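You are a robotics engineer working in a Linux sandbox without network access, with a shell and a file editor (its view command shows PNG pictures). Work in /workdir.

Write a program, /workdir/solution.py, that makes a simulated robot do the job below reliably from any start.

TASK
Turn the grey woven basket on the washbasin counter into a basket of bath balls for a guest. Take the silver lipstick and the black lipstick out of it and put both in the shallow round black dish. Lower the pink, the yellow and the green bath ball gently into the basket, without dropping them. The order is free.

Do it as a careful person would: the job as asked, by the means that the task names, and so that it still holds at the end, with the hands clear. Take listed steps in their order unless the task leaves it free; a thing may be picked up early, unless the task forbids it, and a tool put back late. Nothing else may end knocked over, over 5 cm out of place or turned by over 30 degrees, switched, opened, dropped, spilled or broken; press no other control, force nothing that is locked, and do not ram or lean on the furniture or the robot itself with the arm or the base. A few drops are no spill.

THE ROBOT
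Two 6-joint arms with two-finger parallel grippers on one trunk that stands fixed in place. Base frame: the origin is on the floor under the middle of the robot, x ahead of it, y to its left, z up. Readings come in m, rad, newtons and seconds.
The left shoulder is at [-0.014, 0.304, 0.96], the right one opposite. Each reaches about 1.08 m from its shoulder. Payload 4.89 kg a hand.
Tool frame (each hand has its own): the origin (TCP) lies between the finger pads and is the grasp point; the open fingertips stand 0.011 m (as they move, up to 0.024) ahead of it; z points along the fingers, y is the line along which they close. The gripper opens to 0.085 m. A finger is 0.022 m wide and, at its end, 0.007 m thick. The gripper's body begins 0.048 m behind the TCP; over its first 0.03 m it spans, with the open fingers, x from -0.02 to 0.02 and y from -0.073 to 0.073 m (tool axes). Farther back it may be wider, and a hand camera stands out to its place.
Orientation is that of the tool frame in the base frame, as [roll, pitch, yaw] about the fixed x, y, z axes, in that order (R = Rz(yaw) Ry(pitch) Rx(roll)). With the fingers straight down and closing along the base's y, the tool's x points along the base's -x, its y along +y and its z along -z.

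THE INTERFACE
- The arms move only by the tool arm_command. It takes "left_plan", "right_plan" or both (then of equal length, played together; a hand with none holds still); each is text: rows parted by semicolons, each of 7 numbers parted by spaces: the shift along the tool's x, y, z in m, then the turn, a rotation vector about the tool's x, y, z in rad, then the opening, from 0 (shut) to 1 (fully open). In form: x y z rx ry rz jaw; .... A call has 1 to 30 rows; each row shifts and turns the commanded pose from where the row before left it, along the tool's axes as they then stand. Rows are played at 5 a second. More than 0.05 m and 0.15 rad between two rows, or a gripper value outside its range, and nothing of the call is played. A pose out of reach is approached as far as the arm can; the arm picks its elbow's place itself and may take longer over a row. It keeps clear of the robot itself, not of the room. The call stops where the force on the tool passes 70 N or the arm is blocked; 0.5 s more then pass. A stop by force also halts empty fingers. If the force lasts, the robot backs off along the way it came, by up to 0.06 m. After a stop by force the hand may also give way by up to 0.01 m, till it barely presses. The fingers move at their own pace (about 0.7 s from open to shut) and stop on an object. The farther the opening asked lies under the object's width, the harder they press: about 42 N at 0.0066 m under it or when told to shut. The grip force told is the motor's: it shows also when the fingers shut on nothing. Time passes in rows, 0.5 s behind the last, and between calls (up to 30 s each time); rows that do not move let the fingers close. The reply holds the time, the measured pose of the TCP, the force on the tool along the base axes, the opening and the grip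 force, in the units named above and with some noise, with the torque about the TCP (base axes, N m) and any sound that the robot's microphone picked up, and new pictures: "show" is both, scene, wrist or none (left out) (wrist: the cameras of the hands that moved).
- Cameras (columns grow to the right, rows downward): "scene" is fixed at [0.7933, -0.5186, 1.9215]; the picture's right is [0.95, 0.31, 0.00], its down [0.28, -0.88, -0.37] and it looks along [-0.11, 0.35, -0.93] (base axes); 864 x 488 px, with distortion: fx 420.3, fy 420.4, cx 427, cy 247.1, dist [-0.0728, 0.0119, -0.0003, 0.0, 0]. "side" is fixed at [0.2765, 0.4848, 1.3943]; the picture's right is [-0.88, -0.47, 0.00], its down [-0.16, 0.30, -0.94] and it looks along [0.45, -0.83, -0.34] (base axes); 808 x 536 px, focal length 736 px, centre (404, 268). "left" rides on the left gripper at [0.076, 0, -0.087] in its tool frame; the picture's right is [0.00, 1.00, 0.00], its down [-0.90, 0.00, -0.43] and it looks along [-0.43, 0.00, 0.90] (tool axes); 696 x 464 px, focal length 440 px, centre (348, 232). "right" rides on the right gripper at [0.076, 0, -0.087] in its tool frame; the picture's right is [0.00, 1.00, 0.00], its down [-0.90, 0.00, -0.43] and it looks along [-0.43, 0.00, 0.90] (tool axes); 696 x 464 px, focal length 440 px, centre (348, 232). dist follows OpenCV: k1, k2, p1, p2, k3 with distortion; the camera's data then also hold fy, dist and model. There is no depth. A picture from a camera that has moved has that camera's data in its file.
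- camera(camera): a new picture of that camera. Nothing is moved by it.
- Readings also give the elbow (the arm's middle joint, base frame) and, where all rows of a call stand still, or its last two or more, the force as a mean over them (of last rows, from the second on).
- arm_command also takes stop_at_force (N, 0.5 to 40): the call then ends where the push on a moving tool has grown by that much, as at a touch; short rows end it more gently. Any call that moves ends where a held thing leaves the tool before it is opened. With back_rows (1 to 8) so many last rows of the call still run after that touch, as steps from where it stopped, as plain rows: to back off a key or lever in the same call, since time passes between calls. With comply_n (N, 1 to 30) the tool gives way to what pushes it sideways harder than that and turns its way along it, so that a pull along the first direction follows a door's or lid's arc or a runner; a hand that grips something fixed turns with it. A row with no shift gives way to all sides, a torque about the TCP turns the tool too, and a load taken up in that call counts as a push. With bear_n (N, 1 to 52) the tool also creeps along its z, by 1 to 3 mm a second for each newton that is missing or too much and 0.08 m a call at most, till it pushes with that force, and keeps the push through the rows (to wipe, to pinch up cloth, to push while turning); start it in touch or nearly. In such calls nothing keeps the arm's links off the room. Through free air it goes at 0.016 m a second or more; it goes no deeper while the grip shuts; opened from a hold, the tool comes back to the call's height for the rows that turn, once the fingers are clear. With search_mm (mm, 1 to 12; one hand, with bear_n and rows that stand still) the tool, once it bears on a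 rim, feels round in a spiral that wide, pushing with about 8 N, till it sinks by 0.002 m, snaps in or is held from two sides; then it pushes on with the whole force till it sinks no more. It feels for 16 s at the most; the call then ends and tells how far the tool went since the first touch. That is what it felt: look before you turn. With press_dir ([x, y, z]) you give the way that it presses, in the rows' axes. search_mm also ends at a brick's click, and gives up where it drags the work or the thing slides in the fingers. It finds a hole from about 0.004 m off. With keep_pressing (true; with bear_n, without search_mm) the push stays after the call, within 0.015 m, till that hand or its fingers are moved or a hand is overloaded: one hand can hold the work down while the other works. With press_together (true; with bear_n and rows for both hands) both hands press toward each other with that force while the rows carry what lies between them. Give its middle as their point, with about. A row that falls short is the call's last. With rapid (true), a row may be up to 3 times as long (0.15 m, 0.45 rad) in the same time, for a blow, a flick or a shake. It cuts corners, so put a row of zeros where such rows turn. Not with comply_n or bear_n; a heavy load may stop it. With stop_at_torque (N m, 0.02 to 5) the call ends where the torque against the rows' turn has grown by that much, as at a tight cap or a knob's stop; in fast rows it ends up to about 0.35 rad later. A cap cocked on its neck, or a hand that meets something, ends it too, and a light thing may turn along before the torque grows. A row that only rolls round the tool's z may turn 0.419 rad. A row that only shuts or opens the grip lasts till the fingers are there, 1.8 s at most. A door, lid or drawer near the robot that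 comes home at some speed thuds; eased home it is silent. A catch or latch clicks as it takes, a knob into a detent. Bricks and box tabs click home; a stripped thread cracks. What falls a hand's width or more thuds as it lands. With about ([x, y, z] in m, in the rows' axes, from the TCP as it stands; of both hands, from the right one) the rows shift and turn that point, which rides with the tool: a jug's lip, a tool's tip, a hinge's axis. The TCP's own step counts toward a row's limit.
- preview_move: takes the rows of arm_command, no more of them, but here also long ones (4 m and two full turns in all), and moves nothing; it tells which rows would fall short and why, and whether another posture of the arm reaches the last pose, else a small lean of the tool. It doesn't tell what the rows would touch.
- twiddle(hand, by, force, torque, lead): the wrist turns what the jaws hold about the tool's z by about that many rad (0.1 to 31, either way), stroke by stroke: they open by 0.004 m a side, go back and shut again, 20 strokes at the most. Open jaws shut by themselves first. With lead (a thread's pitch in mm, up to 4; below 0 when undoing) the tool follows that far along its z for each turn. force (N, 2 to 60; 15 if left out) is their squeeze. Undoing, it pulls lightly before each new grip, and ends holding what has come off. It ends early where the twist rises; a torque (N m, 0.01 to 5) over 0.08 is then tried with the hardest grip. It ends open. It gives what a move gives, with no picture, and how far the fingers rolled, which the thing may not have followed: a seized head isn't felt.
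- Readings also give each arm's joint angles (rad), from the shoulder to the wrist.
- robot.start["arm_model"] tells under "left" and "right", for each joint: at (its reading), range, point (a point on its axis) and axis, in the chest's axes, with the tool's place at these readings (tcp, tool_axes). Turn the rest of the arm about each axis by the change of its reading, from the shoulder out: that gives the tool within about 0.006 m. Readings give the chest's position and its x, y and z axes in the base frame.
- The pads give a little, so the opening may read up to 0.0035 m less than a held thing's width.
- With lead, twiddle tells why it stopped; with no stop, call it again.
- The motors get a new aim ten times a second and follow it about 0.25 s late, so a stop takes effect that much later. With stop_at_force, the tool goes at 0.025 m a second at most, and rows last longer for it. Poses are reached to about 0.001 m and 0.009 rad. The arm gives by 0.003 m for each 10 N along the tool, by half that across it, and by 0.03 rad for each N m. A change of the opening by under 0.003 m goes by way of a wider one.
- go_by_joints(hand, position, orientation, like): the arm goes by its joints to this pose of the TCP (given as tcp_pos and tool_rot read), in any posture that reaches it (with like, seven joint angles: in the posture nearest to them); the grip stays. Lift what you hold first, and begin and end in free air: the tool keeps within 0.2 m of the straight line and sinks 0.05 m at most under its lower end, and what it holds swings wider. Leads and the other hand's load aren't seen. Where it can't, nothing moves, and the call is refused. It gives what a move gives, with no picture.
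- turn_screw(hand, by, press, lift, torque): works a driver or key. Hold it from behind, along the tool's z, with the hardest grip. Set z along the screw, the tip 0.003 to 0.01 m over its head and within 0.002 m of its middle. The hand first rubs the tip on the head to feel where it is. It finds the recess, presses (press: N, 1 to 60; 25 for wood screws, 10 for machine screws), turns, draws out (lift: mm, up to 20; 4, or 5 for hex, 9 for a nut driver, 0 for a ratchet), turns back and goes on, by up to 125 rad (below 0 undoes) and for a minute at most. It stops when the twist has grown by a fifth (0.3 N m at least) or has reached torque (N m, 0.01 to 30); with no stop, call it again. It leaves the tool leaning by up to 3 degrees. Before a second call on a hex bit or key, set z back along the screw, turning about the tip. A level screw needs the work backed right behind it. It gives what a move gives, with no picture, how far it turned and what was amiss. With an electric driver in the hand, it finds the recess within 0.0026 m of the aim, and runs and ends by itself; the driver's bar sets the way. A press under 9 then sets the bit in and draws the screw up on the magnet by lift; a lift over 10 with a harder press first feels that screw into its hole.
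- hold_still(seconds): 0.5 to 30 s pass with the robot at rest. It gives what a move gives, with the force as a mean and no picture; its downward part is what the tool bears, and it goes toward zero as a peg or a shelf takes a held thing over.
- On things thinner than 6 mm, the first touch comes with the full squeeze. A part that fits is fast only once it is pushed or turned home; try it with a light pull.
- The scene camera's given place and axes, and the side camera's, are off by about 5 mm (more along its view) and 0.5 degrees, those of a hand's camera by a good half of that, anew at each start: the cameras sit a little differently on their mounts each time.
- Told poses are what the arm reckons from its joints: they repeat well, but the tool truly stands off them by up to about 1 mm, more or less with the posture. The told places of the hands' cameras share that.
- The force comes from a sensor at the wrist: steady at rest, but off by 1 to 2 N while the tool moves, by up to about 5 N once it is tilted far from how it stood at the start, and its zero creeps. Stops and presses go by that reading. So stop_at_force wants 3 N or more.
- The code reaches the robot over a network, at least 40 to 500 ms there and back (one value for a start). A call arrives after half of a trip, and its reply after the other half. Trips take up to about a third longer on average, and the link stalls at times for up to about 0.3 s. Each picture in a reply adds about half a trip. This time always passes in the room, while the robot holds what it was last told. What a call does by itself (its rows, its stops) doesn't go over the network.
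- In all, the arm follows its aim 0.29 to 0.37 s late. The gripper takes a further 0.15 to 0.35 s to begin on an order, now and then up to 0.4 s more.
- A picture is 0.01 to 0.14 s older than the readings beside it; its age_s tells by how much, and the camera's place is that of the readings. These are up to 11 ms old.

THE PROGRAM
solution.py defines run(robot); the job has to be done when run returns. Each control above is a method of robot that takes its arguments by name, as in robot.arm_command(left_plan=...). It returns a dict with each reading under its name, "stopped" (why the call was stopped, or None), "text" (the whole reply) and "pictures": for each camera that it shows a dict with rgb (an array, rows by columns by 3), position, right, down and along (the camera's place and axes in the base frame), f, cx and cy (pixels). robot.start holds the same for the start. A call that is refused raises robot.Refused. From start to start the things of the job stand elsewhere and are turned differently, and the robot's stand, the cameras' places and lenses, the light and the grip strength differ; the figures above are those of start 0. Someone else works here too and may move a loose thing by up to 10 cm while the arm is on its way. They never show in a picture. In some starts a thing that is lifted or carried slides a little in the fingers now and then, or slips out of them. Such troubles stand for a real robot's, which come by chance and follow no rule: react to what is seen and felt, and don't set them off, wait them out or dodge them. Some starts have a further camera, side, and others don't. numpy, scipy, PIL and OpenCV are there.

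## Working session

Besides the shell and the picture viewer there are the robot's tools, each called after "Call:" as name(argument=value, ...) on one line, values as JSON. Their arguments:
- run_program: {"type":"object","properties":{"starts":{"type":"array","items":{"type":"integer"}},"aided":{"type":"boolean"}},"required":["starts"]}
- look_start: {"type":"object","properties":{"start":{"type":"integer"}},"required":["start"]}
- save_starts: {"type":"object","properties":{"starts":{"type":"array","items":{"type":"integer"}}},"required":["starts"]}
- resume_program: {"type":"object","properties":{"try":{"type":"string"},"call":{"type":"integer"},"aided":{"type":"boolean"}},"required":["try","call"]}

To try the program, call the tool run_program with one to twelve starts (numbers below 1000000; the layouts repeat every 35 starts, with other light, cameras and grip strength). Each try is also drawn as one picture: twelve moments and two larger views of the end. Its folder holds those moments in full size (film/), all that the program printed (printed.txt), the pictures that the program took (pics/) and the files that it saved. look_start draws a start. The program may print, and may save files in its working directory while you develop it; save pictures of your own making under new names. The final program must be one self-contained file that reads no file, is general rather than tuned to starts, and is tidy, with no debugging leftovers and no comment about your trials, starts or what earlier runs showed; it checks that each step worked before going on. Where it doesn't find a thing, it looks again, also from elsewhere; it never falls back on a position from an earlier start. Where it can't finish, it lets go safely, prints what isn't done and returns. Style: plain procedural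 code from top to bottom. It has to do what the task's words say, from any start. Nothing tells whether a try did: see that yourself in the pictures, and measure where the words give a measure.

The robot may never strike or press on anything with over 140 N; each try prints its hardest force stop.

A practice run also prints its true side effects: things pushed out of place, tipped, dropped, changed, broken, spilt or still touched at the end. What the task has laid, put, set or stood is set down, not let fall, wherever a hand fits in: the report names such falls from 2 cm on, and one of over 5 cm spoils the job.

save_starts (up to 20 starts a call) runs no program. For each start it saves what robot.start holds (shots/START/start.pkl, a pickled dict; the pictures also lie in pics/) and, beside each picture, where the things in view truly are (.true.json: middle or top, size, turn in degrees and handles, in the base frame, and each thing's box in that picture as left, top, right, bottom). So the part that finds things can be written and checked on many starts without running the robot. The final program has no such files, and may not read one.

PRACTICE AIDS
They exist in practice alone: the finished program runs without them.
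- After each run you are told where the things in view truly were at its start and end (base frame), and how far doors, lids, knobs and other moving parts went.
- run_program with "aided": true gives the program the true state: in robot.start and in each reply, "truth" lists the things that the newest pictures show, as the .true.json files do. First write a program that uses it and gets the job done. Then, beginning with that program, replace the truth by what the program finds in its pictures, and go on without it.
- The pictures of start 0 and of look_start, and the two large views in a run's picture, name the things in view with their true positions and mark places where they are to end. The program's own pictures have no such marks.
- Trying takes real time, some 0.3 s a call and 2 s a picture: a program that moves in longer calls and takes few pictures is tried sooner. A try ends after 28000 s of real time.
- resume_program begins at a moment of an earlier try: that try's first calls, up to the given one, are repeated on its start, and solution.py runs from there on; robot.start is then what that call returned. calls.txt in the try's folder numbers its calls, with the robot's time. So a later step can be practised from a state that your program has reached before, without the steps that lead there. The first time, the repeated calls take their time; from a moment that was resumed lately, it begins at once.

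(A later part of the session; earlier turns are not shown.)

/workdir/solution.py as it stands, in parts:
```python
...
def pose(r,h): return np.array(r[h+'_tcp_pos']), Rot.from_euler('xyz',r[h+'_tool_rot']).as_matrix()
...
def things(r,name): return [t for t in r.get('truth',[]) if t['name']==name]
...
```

```bash
cd /workdir
mkdir -p src; cat > src/a_head.py <<'E'
"""Empty the basket of its two lipsticks into the dish, then lower the three bath balls into it.

The counter is found in the fixed camera's picture and the loose things with a hand camera. Each
grasp, set-down and path is chosen by a search that keeps hand and arm clear of the room, and each
is looked at again just before it is made and checked afterwards. Lengths are in m, angles in rad.
"""
from functools import lru_cache
from types import SimpleNamespace

import cv2
import numpy as np
from scipy.optimize import least_squares, minimize
from scipy.sparse.csgraph import dijkstra
from scipy.spatial.transform import Rotation

UP = np.array([0.0, 0.0, 1.0])

# The furniture, in the counter's own frame: the origin is its back corner at the side wall,
# u points toward the mirror, v toward the side wall, and heights count from its top.
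COUNTER_Z = 0.85
COUNTER_SIZE = (0.52, 0.98)
BASIN_MIDDLE, BASIN_RADII, BASIN_RIM = (-0.255, -0.492), (0.238, 0.270), 0.02
KEEP_OUT = np.array([
    [[0.0, -2.0, -1.0], [1.0, 2.0, 2.0]],         # mirror wall
    [[-0.36, 0.0, -1.0], [1.0, 2.0, 2.0]],        # side wall
    [[-1.2, -2.0, -1.0], [1.0, -0.96, 2.0]],      # far wall
    [[-0.555, 0.0, -1.0], [0.0, 2.0, 0.235]],     # shelf
    [[-0.48, -0.01, 0.22], [0.0, 2.0, 0.45]],     # what stands on the shelf
    [[-0.88, 0.10, 0.48], [0.0, 2.0, 2.0]],       # water heater
    [[-0.09, -0.33, 0.0], [0.0, 0.0, 0.195]],     # toiletries along the mirror
    [[-0.21, -0.53, 0.0], [0.0, -0.45, 0.13]],    # tap
], np.float32)

# The things of the job.
BASKET_INNER = np.array([0.0595, 0.0495])         # half length and half width
BASKET_WALL, BASKET_HEIGHT = 0.003, 0.088
FLOOR_Z, RIM_Z = COUNTER_Z + 0.004, COUNTER_Z + BASKET_HEIGHT
DISH_RADIUS, DISH_HEIGHT, POST_RADIUS, POST_HEIGHT = 0.054, 0.022, 0.004, 0.125
BALL_RADIUS, BALL_MIDDLE = 0.025, 0.022           # a ball stands on a small flat
STICK_RADIUS, STICK_LENGTH = 0.0105, 0.072

# The hand.
FULL_OPENING = 0.085
CAMERA_PLACE = np.array([0.076, 0.0, -0.087])
ROOM_MARGIN, ARM_MARGIN, PATH_MARGIN = 0.010, 0.018, 0.008


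class Setback(Exception):
    """A step did not work out; the job looks again and goes on from what it sees."""


def unit(v):
    return v / np.linalg.norm(v, axis=-1, keepdims=True)


def at_height(xy, z):
    xy = np.asarray(xy, float)[..., :2]
    return np.concatenate([xy, np.broadcast_to(np.asarray(z, float)[..., None], xy.shape[:-1] + (1,))], -1)


def apart(a, b):
    """Distance as seen from above."""
    return np.linalg.norm(np.asarray(a)[..., :2] - np.asarray(b)[..., :2], axis=-1)


def to_local(frame, points):
    """Base x and y in the axes of a frame (x, y, turn)."""
    c, s = float(np.cos(frame[2])), float(np.sin(frame[2]))
    x, y = points[..., 0] - float(frame[0]), points[..., 1] - float(frame[1])
    return np.stack([c * x + s * y, c * y - s * x], -1)


def to_base(frame, points):
    c, s = np.cos(frame[2]), np.sin(frame[2])
    points = np.asarray(points, float)
    x, y = points[..., 0], points[..., 1]
    return np.stack([frame[0] + c * x - s * y, frame[1] + s * x + c * y], -1)


def combinations(*values):
    return np.stack(np.meshgrid(*values, indexing="ij"), -1).reshape(-1, len(values))


def ring(count):
    angles = np.arange(count) * 2 * np.pi / count
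    return np.stack([np.cos(angles), np.sin(angles)], -1)


def in_basket(job, point):
    return bool(np.all(np.abs(to_local(job.basket, point)) < BASKET_INNER))


def in_dish(job, point):
    return bool(apart(point, job.dish) < DISH_RADIUS - 0.008)
E
cat > src/c_robot.py <<'E'


# ---------------------------------------------------------------- the robot's shape and reach

def finger_joint(width):
    """Sideways place and height behind the TCP of the joint that carries a finger."""
    side = width / 2 + 0.0075
    return side, 0.0775 - np.sqrt(0.0575 ** 2 - (side - 0.0132) ** 2)


def tip_ahead(width):
    return 0.0445 - finger_joint(width)[1]


@lru_cache(maxsize=None)
def finger_points(width):
    """Points along the outer edges of both fingers and their links, in the tool frame."""
    side, joint = finger_joint(width)
    swing = np.arcsin(0.037 / 0.0575) - np.arcsin((side - 0.0132) / 0.0575)
    crank = (0.0371 + 0.0315 * np.cos(swing) + 0.0038 * np.sin(swing),
             0.0835 - 0.0315 * np.sin(swing) + 0.0038 * np.cos(swing))
    pad, tip = width / 2, -tip_ahead(width)
    outer = [(0.011, pad, tip), (0.011, pad + 0.0065, tip), (0.011, pad + 0.0125, tip + 0.006),
             (0.011, pad + 0.0125, tip + 0.037), (0.0135, pad + 0.0145, tip + 0.039),
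             (0.0135, side + 0.021, joint + 0.001), (0.0135, side + 0.0242, joint + 0.0055), (0.0135, *crank)]
    inner = [(0.0195, side + 0.0055, joint - 0.004), (0.0195, 0.019, 0.074)]
    points = []
    for line, spacing in ((outer, 0.0035), (inner, 0.012)):
        for a, b in zip(line, line[1:]):
            count = int(np.linalg.norm(np.subtract(a, b)) / spacing) + 1
            points.extend(np.linspace(a, b, count, endpoint=False))
        points.append(line[-1])
    return np.concatenate([np.array(points) * (sx, sy, -1) for sx in (1, -1) for sy in (1, -1)])


def hand_spheres(width):
    """The whole hand as rows of x, y, z and radius in the tool frame."""
    fingers = finger_points(round(width, 4))
    body = [(0, y, -h, r) for y, h, r in ((0, 0.066, 0.02), (0.022, 0.08, 0.023), (-0.022, 0.08, 0.023))]
    body += [(0, 0, -h, 0.043) for h in (0.12, 0.15, 0.18)]
    body += [(-0.042, y, -h, 0.019) for y in (-0.008, 0.008) for h in (0.092, 0.112)]
    body += [(0.08, 0, -0.1, 0.024), (0.05, 0, -0.115, 0.012)]
    return np.vstack([np.c_[fingers, np.zeros(len(fingers))], body])


def read_arm(start, hand):
    """Link lengths from the arm's model. The left arm is handled as the mirror image of a right one."""
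    model = start["arm_model"][hand]
    point, axis = np.array(model["point"]), np.array(model["axis"])
    mirror = np.array([1.0, 1.0 if hand == "right" else -1.0, 1.0])
    offsets = (point - point[0]) @ axis[1] * mirror[1]
    return SimpleNamespace(
        mirror=mirror, base=(point[0] + start["chest position"]) * mirror,
        upper_offset=offsets[1], fore_offset=offsets[3], wrist_offset=offsets[5],
        upper=np.linalg.norm(np.cross(point[3] - point[1], axis[1])), fore=np.linalg.norm(point[4] - point[3]),
        wrist=abs((point[6] - point[5]) @ axis[5]), tool=abs((model["tcp"] - point[5]) @ axis[6]),
        limits=np.array(model["range"])[[0, 1, 3, 4, 5, 6]])


def wrist_axes(arm, places, pointing):
    """For mirrored tool places and directions: wrist centre, arm heading, arm plane's normal, wrist link."""
    centre = places - arm.tool * pointing
    away = centre - arm.base
    heading = np.arctan2(away[:, 1], away[:, 0]) - np.arcsin(np.minimum(arm.wrist_offset / apart(centre, arm.base), 1))
    normal = np.stack([-np.sin(heading), np.cos(heading), 0 * heading], -1)
    return centre, heading, normal, unit(np.cross(pointing, normal))


def posture(arm, places, turns):
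    """Joint angles, whether they are usable, and the arm as spheres, for many tool poses."""
    pointing, across = turns[:, :, 2] * arm.mirror, turns[:, :, 0] * arm.mirror
    centre, heading, normal, link = wrist_axes(arm, places * arm.mirror, pointing)
    ahead = np.cross(normal, UP)
    wrist = centre - arm.wrist * link
    out, up = np.sum((wrist - arm.base) * ahead, -1), wrist[:, 2] - arm.base[2]
    bend = np.arccos(np.clip((out ** 2 + up ** 2 - arm.upper ** 2 - arm.fore ** 2) / (2 * arm.upper * arm.fore), -1, 1))
    lift = np.arctan2(out, up) - np.arctan2(arm.fore * np.sin(bend), arm.upper + arm.fore * np.cos(bend))
    dip = np.arctan2(-link[:, 2], np.sum(link * ahead, -1))
    swing = np.arccos(np.clip(np.sum(pointing * normal, -1), -1, 1))
    roll = np.arctan2(np.sum(across * np.cross(link, pointing), -1), -np.sum(across * link, -1))
    joints = np.stack([heading, lift, bend, lift + bend - dip, swing, roll], -1)
    usable = np.all((joints > arm.limits[:, 0] + 0.12) & (joints < arm.limits[:, 1] - 0.12), -1)
    usable &= (bend > 0.3) & (np.sin(swing) > 0.4)
    upper = arm.upper * (np.sin(lift)[:, None] * ahead + np.cos(lift)[:, None] * UP)
    shoulder, elbow = arm.base + arm.upper_offset * normal, arm.base + upper + arm.fore_offset * normal
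    fore_end = wrist + (arm.fore_offset - arm.wrist_offset) * normal
    links = [(shoulder, shoulder + upper, 0.066, 6), (shoulder + upper, elbow, 0.068, 3),
             (elbow, fore_end, 0.048, 10), (fore_end - 0.025 * normal, wrist, 0.046, 5),
             (wrist - 0.025 * link, centre, 0.046, 4), (centre - 0.025 * pointing, centre + 0.03 * pointing, 0.046, 3)]
    spheres = np.concatenate([np.linspace(a, b, count, axis=1) for a, b, _, count in links], 1) * arm.mirror
    radii = np.concatenate([[radius] * count for _, _, radius, count in links])
    return joints, usable, spheres, radii


def rolled(arm, places, pointing, roll):
    """Tool orientations from the fingers' direction and the angle of the last joint."""
    mirrored = pointing * arm.mirror
    link = wrist_axes(arm, places * arm.mirror, mirrored)[3]
    across = (np.sin(roll)[:, None] * np.cross(link, mirrored) - np.cos(roll)[:, None] * link) * arm.mirror
    return np.stack([across, np.cross(pointing, across), pointing], -1)


def hand_turns(angles):
    """Fingers-down orientations for rows of heading of the tool's x, lean about its x and lean about its y."""
    return Rotation.from_euler("ZXY", np.asarray(angles) + (0, np.pi, 0)).as_matrix()


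def placed(places, turns, points):
    """Tool frame points in the base frame for many poses."""
    return (places[:, None] + points @ turns.transpose(0, 2, 1)).astype(np.float32)


# ---------------------------------------------------------------- clearances

def box_gap(points, low, high):
    return np.linalg.norm(np.maximum(np.maximum(low - points, points - high), 0), axis=-1)


def upright_gap(sideways, above):
    """Distance to an upright body, from the distances to its outline and over its top."""
    return np.hypot(np.maximum(sideways, 0), np.maximum(above, 0)) + np.minimum(np.maximum(sideways, above), 0)


def rod_gap(points, a, b):
    along = np.clip((points - a) @ (b - a) / np.sum((b - a) ** 2), 0, 1)
    return np.linalg.norm(points - a - along[..., None] * (b - a), axis=-1)


def room_gap(job, points):
    local = np.concatenate([to_local(job.counter, points), points[..., 2:] - COUNTER_Z], -1)
    return np.min([box_gap(local, low, high) for low, high in KEEP_OUT], 0)


def thing_gap(job, points, skip):
    """Distance to the counter top and to what stands on it, apart from the thing to skip."""
    height = points[..., 2] - COUNTER_Z
    local = to_local(job.counter, points)
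    basin = (np.linalg.norm((local - BASIN_MIDDLE) / BASIN_RADII, axis=-1) - 1) * min(BASIN_RADII)
    gaps = [upright_gap(-COUNTER_SIZE[0] - local[..., 0], height), upright_gap(basin, height - BASIN_RIM)]
    if job.basket is not None and skip is not job.basket:
        beyond = np.max(np.abs(to_local(job.basket, points)) - BASKET_INNER - BASKET_WALL / 2, -1)
        gaps += [upright_gap(np.abs(beyond) - BASKET_WALL / 2, height - BASKET_HEIGHT),
                 upright_gap(beyond, points[..., 2] - FLOOR_Z)]
    if job.dish is not None:
        gaps.append(upright_gap(np.abs(apart(points, job.dish) - DISH_RADIUS) - 0.003, height - DISH_HEIGHT))
        gaps += [upright_gap(apart(points, post) - POST_RADIUS - 0.008, height - POST_HEIGHT - 0.005)
                 for post in job.posts]
    gaps += [np.linalg.norm(points - ball, axis=-1) - BALL_RADIUS for ball in job.balls if ball is not skip]
    for stick in job.sticks:
        if stick is not skip:
            inset = unit(stick[1] - stick[0]) * 0.007
            gaps.append(rod_gap(points, stick[0] + inset, stick[1] - inset) - STICK_RADIUS - 0.001)
    return np.min(gaps, 0)


def clearance(job, hand, places, turns, width, skip=None, load=()):
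    """For many poses: slack toward the room and the other arm (below 0 where unusable), and gap to the things."""
    slack, gap = np.full(len(places), -1.0), np.full(len(places), -1.0)
    _, usable, spheres, radii = posture(job.arms[hand], places, turns)
    body = np.vstack([hand_spheres(width), *load])
    solid = body[body[:, 3] > 0] if len(load) == 0 else body[body[:, 3] > 0][:-len(load)]
    coarse = np.vstack([body[body[:, 3] == 0][::3], solid])
    other = job.resting[hand]
    for rows in np.array_split(np.flatnonzero(usable), usable.sum() // 500 + 1):
        arm = spheres[rows].astype(np.float32)
        between = np.linalg.norm(arm[:, ::2, None] - other[:, :3], axis=-1) - radii[::2, None] - other[:, 3]
        slack[rows] = np.minimum(np.min(room_gap(job, arm) - radii, 1) - ARM_MARGIN, between.min((1, 2)) - 0.04)
        rows, arm = rows[slack[rows] > -0.02], arm[slack[rows] > -0.02]
        room = room_gap(job, placed(places[rows], turns[rows], coarse[:, :3])) - coarse[:, 3]
        slack[rows] = np.minimum(slack[rows], room.min(1) - ROOM_MARGIN)
        slack[rows] = np.minimum(slack[rows], np.min(thing_gap(job, arm[:, 9:], skip) - radii[9:], 1) - ARM_MARGIN)
        rows = rows[slack[rows] > -0.02]
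        gap[rows] = np.min(thing_gap(job, placed(places[rows], turns[rows], body[:, :3]), skip) - body[:, 3], 1)
    return slack, gap


def strain(job, hand, places, turns, slack):
    """Cost of poses for being near the room, near the end of reach, or far round from the present wrist angle."""
    arm = job.arms[hand]
    joints = posture(arm, places, turns)[0]
    now = posture(arm, *(part[None] for part in job.aim[hand]))[0][0]
    cost = 40 * np.maximum(0.02 - slack, 0) + 1.5 * np.maximum(0.6 - joints[:, 2], 0)
    cost += 0.08 * np.abs(joints[:, 5] - now[5]) + 0.5 * (hand != job.hand)
    return np.where(slack >= 0, cost, np.inf)


# ---------------------------------------------------------------- moving

def measured_pose(reading, hand):
    turn = Rotation.from_euler("xyz", reading[hand + "_tool_rot"]).as_matrix()
    return np.array(reading[hand + "_tcp_pos"], float), turn


def straight(arm, a, b, step, turn_step):
    """Poses along the straight way from pose a to pose b, with the last joint turning evenly."""
    rolls = posture(arm, np.array([a[0], b[0]]), np.array([a[1], b[1]]))[0][:, 5]
    fine = np.linspace(0, 1, 9)
    for _ in range(2):
        places = a[0] + fine[:, None] * (b[0] - a[0])
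        pointing = unit(a[1][:, 2] + fine[:, None] * (b[1][:, 2] - a[1][:, 2]))
        turns = rolled(arm, places, pointing, rolls[0] + fine * (rolls[1] - rolls[0]))
        sweep = Rotation.from_matrix(turns[:-1].transpose(0, 2, 1) @ turns[1:]).magnitude().max() * (len(fine) - 1)
        fine = np.linspace(0, 1, int(max(np.linalg.norm(b[0] - a[0]) / step, sweep / turn_step)) + 2)
    return places, turns


def command(job, hand, rows, **options):
    jaw = np.clip(job.width[hand] / FULL_OPENING, 0, 1)
    plan = "; ".join(" ".join("%.5f" % value for value in (*row, jaw)) for row in rows)
    job.reading = job.robot.arm_command(**{hand + "_plan": plan}, **options)
    return job.reading["stopped"]


def move(job, place, turn=None, step=0.04, touch=None):
    """Move the working hand straight to a pose. With touch (N), stop at contact; tells if it stopped."""
    hand = job.hand
    start = job.aim[hand]
    goal = (place, start[1] if turn is None else turn)
    places, turns = straight(job.arms[hand], start, goal, step, 0.12)
    back = turns[:-1].transpose(0, 2, 1)
    rows = np.c_[np.einsum("nij,nj->ni", back, np.diff(places, axis=0)), Rotation.from_matrix(back @ turns[1:]).as_rotvec()]
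    options = {"stop_at_force": touch} if touch else {}
    for first in range(0, len(rows), 30):
        stopped = command(job, hand, rows[first:first + 30], **options)
        reached = measured_pose(job.reading, hand)
        if stopped or np.linalg.norm(reached[0] - places[min(first + 30, len(rows))]) > 0.006:
            job.aim[hand] = reached
            if not touch:
                raise Setback("a move ended early: %s" % (stopped or "the hand fell short"))
            return True
    job.aim[hand] = goal
    return False


def set_opening(job, width):
    """Open or shut the working hand and return the width that it then reads."""
    job.width[job.hand] = width
    command(job, job.hand, [[0] * 6] * 2)
    return job.reading[job.hand + "_opening"]


def travel(job, place, turn):
    """Take the working hand to a pose in free air, by way of other poses where the straight way isn't clear."""
    hand, arm = job.hand, job.arms[job.hand]
    width = job.reading[hand + "_opening"] if job.load else job.width[hand]
    load = job.load.spheres if job.load else ()
    ends = np.array([job.aim[hand][0], place]), np.array([job.aim[hand][1], turn])
    rolls = posture(arm, *ends)[0][:, 5]
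    random = np.random.default_rng(0)
    share = np.r_[[0, 1] * 3, random.random(150)]
    shift = np.vstack([np.outer([0.02, 0.02, 0.05, 0.05, 0.1, 0.1], UP), random.normal((0, 0, 0.05), 0.08, (150, 3))])
    places = ends[0][0] + share[:, None] * (ends[0][1] - ends[0][0]) + shift
    pointing = ends[1][0, :, 2] + share[:, None] * (ends[1][1, :, 2] - ends[1][0, :, 2])
    pointing[6:] += random.normal(0, 0.15, (150, 3))
    share[6:] = np.clip(share[6:] + random.normal(0, 0.4, 150), 0, 1)
    turns = rolled(arm, places, unit(pointing), rolls[0] + share * (rolls[1] - rolls[0]))
    places, turns = np.vstack([ends[0], places]), np.vstack([ends[1], turns])
    slack, gap = clearance(job, hand, places, turns, width, load=load)
    keep = np.r_[0, 1, 2 + np.flatnonzero((slack[2:] > 0) & (gap[2:] > PATH_MARGIN))[:50]]
    places, turns, slack, gap = places[keep], turns[keep], slack[keep], gap[keep]
    rolls = posture(arm, places, turns)[0][:, 5]
    length = np.linalg.norm(places[:, None] - places, axis=-1) + 0.03 * np.abs(rolls[:, None] - rolls) + 0.03
    clear = set()
    for _ in range(300):
        total, before = dijkstra(length, indices=0, return_predecessors=True)
        if not np.isfinite(total[1]):
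            break
        route = [1]
        while route[0] != 0:
            route.insert(0, before[route[0]])
        for a, b in zip(route, route[1:]):
            if (a, b) not in clear:
                way = straight(arm, (places[a], turns[a]), (places[b], turns[b]), 0.01, 0.1)
                way_slack, way_gap = clearance(job, hand, *way, width, load=load)
                if (way_slack.min() < min(0, slack[a], slack[b]) - 0.002
                        or way_gap.min() < min(PATH_MARGIN, gap[a], gap[b]) - 0.001):
                    length[a, b] = length[b, a] = 0
                    break
                clear.add((a, b))
        else:
            for node in route[1:]:
                move(job, places[node], turns[node], step=0.03 if job.load else 0.04)
            return
    raise Setback("no clear way for the %s hand" % hand)


def take_over(job, hand):
    """Make this the working hand; the other one first goes back to where it began."""
    if hand != job.hand:
        travel(job, *job.home[job.hand])
        job.hand = hand
E
cat > t_ik.py <<'E'
exec(open('src/a_head.py').read()+open('src/c_robot.py').read())
from tl import load
for n in (0,10,28,34,7):
    s=load(n)
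    for h in ('right','left'):
        arm=read_arm(s,h); p,R=measured_pose(s,h)
        j,ok,sp,r=posture(arm,p[None],R[None])
        print(n,h,j.round(3),np.array(s[h+'_joint angles'])[[0,1,3,4,5,6]],ok,sp[0,9].round(3),s[h+'_elbow'],np.abs(rolled(arm,p[None],R[None,:,2],j[:,5])-R).max().round(5))
print(arm,len(finger_points(.05)))
E
python3 t_ik.py
```

```text
0 right [[-0.481 -0.345  1.604  1.259  1.571 -0.482]] [-0.482 -0.344  1.604  1.258  1.571 -0.482] [ True] [-0.064 -0.347  1.36 ] [-0.064, -0.347, 1.3598] 0.0
0 left [[5.680e-01 1.000e-03 1.232e+00 1.233e+00 1.571e+00 5.700e-01]] [0.569 0.    1.232 1.234 1.571 0.569] [ True] [0.057 0.414 1.385] [0.0558, 0.414, 1.385] 0.0
10 right [[-0.051 -0.1    1.528  1.428  1.571 -0.051]] [-0.051 -0.099  1.529  1.429  1.571 -0.051] [ True] [ 0.018 -0.411  1.383] [0.018, -0.411, 1.3832] 0.0
10 left [[ 0.014 -0.399  2.077  1.68   1.572  0.014]] [ 0.014 -0.4    2.077  1.679  1.573  0.014] [ True] [-0.105  0.415  1.352] [-0.1052, 0.4149, 1.352] 0.0
28 right [[0.618 0.023 1.402 1.426 1.569 0.618]] [0.62  0.023 1.403 1.426 1.571 0.62 ] [ True] [ 0.064 -0.409  1.385] [0.064, -0.4088, 1.3851] 0.0
28 left [[-0.199 -0.25   1.387  1.14   1.571 -0.201]] [-0.199 -0.25   1.388  1.14   1.571 -0.201] [ True] [-0.042  0.392  1.372] [-0.041, 0.392, 1.372] 0.0
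34 right [[-1.692 -0.234  1.382  1.15   1.571 -1.69 ]] [-1.691 -0.234  1.382  1.15   1.571 -1.689] [ True] [ 0.079 -0.323  1.373] [0.0788, -0.3229, 1.373] 0.0
34 left [[0.71  0.166 1.107 1.274 1.57  0.708]] [0.71  0.168 1.107 1.274 1.571 0.71 ] [ True] [0.109 0.369 1.379] [0.109, 0.3691, 1.379] 0.0
7 right [[-0.576 -0.368  1.63   1.262  1.571 -0.576]] [-0.576 -0.368  1.63   1.262  1.571 -0.576] [ True] [-0.064 -0.331  1.356] [-0.064, -0.3309, 1.357] 0.0
7 left [[0.695 0.113 1.34  1.453 1.571 0.695]] [0.695 0.113 1.34  1.454 1.571 0.695] [ True] [0.093 0.384 1.382] [0.0919, 0.3839, 1.3821] 0.0
namespace(mirror=array([ 1., -1.,  1.]), base=array([ 0.0602, -0.4201,  0.9598]), upper_offset=np.float64(0.13802112), fore_offset=np.float64(0.0069699099999999846), wrist_offset=np.float64(0.13403048999999997), upper=np.float64(0.42499856987543133), fore=np.float64(0.39205731723818144), wrist=np.float64(0.10000613000000001), tool=np.float64(0.24202947000000002), limits=array([[-2.96706,  2.96706],
       [-1.65806,  1.95477],
       [ 0.03491,  2.86234],
       [-1.15192,  4.76475],
       [-2.96706,  2.96706],
       [-3.05433,  3.05433]])) 176
```

```bash
cd /workdir; ls -la . src; cat src/a_head.py
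```

```text
.:
total 84
drwxr-xr-x  8 agent agent 4096 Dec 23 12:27 .
drwxr-xr-x 22 root  root  4096 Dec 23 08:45 ..
-rw-r--r--  1 agent agent 1084 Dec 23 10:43 ex1.py
-rw-r--r--  1 agent agent  496 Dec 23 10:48 ex2.py
-rw-r--r--  1 agent agent  664 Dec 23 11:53 ex3.py
-rw-r--r--  1 agent agent 1919 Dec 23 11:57 ex4.py
-rw-r--r--  1 agent agent  847 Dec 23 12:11 ex5.py
-rw-r--r--  1 agent agent 2049 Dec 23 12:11 exlib.py
-rw-r--r--  1 agent agent 2117 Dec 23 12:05 feas.py
-rw-r--r--  1 agent agent  789 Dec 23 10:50 hv.py
-rw-r--r--  1 agent agent 1255 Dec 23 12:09 ov.py
drwxr-xr-x  2 agent agent 4096 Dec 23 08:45 pics
drwxr-xr-x  8 agent agent 4096 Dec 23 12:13 runs
drwxr-xr-x 37 agent agent 4096 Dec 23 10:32 shots
-rw-r--r--  1 agent agent 2896 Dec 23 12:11 solution.py
drwxr-xr-x  2 agent agent 4096 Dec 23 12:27 src
drwxr-xr-x  3 agent agent 4096 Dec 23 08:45 start0
-rw-r--r--  1 agent agent  461 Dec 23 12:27 t_ik.py
-rw-r--r--  1 agent agent 3066 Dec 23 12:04 tl.py
drwxr-xr-x  2 agent agent 4096 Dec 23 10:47 v

src:
total 28
drwxr-xr-x 2 agent agent  4096 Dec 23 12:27 .
drwxr-xr-x 8 agent agent  4096 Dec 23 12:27 ..
-rw-r--r-- 1 agent agent  3536 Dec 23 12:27 a_head.py
-rw-r--r-- 1 agent agent 15549 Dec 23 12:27 c_robot.py
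"""Empty the basket of its two lipsticks into the dish, then lower the three bath balls into it.

The counter is found in the fixed camera's picture and the loose things with a hand camera. Each
grasp, set-down and path is chosen by a search that keeps hand and arm clear of the room, and each
is looked at again just before it is made and checked afterwards. Lengths are in m, angles in rad.
"""
from functools import lru_cache
from types import SimpleNamespace

import cv2
import numpy as np
from scipy.optimize import least_squares, minimize
from scipy.sparse.csgraph import dijkstra
from scipy.spatial.transform import Rotation

UP = np.array([0.0, 0.0, 1.0])

# The furniture, in the counter's own frame: the origin is its back corner at the side wall,
# u points toward the mirror, v toward the side wall, and heights count from its top.
COUNTER_Z = 0.85
COUNTER_SIZE = (0.52, 0.98)
BASIN_MIDDLE, BASIN_RADII, BASIN_RIM = (-0.255, -0.492), (0.238, 0.270), 0.02
KEEP_OUT = np.array([
    [[0.0, -2.0, -1.0], [1.0, 2.0, 2.0]],         # mirror wall
    [[-0.36, 0.0, -1.0], [1.0, 2.0, 2.0]],        # side wall
    [[-1.2, -2.0, -1.0], [1.0, -0.96, 2.0]],      # far wall
    [[-0.555, 0.0, -1.0], [0.0, 2.0, 0.235]],     # shelf
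    [[-0.48, -0.01, 0.22], [0.0, 2.0, 0.45]],     # what stands on the shelf
    [[-0.88, 0.10, 0.48], [0.0, 2.0, 2.0]],       # water heater
    [[-0.09, -0.33, 0.0], [0.0, 0.0, 0.195]],     # toiletries along the mirror
    [[-0.21, -0.53, 0.0], [0.0, -0.45, 0.13]],    # tap
], np.float32)

# The things of the job.
BASKET_INNER = np.array([0.0595, 0.0495])         # half length and half width
BASKET_WALL, BASKET_HEIGHT = 0.003, 0.088
FLOOR_Z, RIM_Z = COUNTER_Z + 0.004, COUNTER_Z + BASKET_HEIGHT
DISH_RADIUS, DISH_HEIGHT, POST_RADIUS, POST_HEIGHT = 0.054, 0.022, 0.004, 0.125
BALL_RADIUS, BALL_MIDDLE = 0.025, 0.022           # a ball stands on a small flat
STICK_RADIUS, STICK_LENGTH = 0.0105, 0.072

# The hand.
FULL_OPENING = 0.085
CAMERA_PLACE = np.array([0.076, 0.0, -0.087])
ROOM_MARGIN, ARM_MARGIN, PATH_MARGIN = 0.010, 0.018, 0.008


class Setback(Exception):
    """A step did not work out; the job looks again and goes on from what it sees."""


def unit(v):
    return v / np.linalg.norm(v, axis=-1, keepdims=True)


def at_height(xy, z):
    xy = np.asarray(xy, float)[..., :2]
    return np.concatenate([xy, np.broadcast_to(np.asarray(z, float)[..., None], xy.shape[:-1] + (1,))], -1)


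def apart(a, b):
    """Distance as seen from above."""
    return np.linalg.norm(np.asarray(a)[..., :2] - np.asarray(b)[..., :2], axis=-1)


def to_local(frame, points):
    """Base x and y in the axes of a frame (x, y, turn)."""
    c, s = float(np.cos(frame[2])), float(np.sin(frame[2]))
    x, y = points[..., 0] - float(frame[0]), points[..., 1] - float(frame[1])
    return np.stack([c * x + s * y, c * y - s * x], -1)


def to_base(frame, points):
    c, s = np.cos(frame[2]), np.sin(frame[2])
    points = np.asarray(points, float)
    x, y = points[..., 0], points[..., 1]
    return np.stack([frame[0] + c * x - s * y, frame[1] + s * x + c * y], -1)


def combinations(*values):
    return np.stack(np.meshgrid(*values, indexing="ij"), -1).reshape(-1, len(values))


def ring(count):
    angles = np.arange(count) * 2 * np.pi / count
    return np.stack([np.cos(angles), np.sin(angles)], -1)


def in_basket(job, point):
    return bool(np.all(np.abs(to_local(job.basket, point)) < BASKET_INNER))


def in_dish(job, point):
    return bool(apart(point, job.dish) < DISH_RADIUS - 0.008)
```

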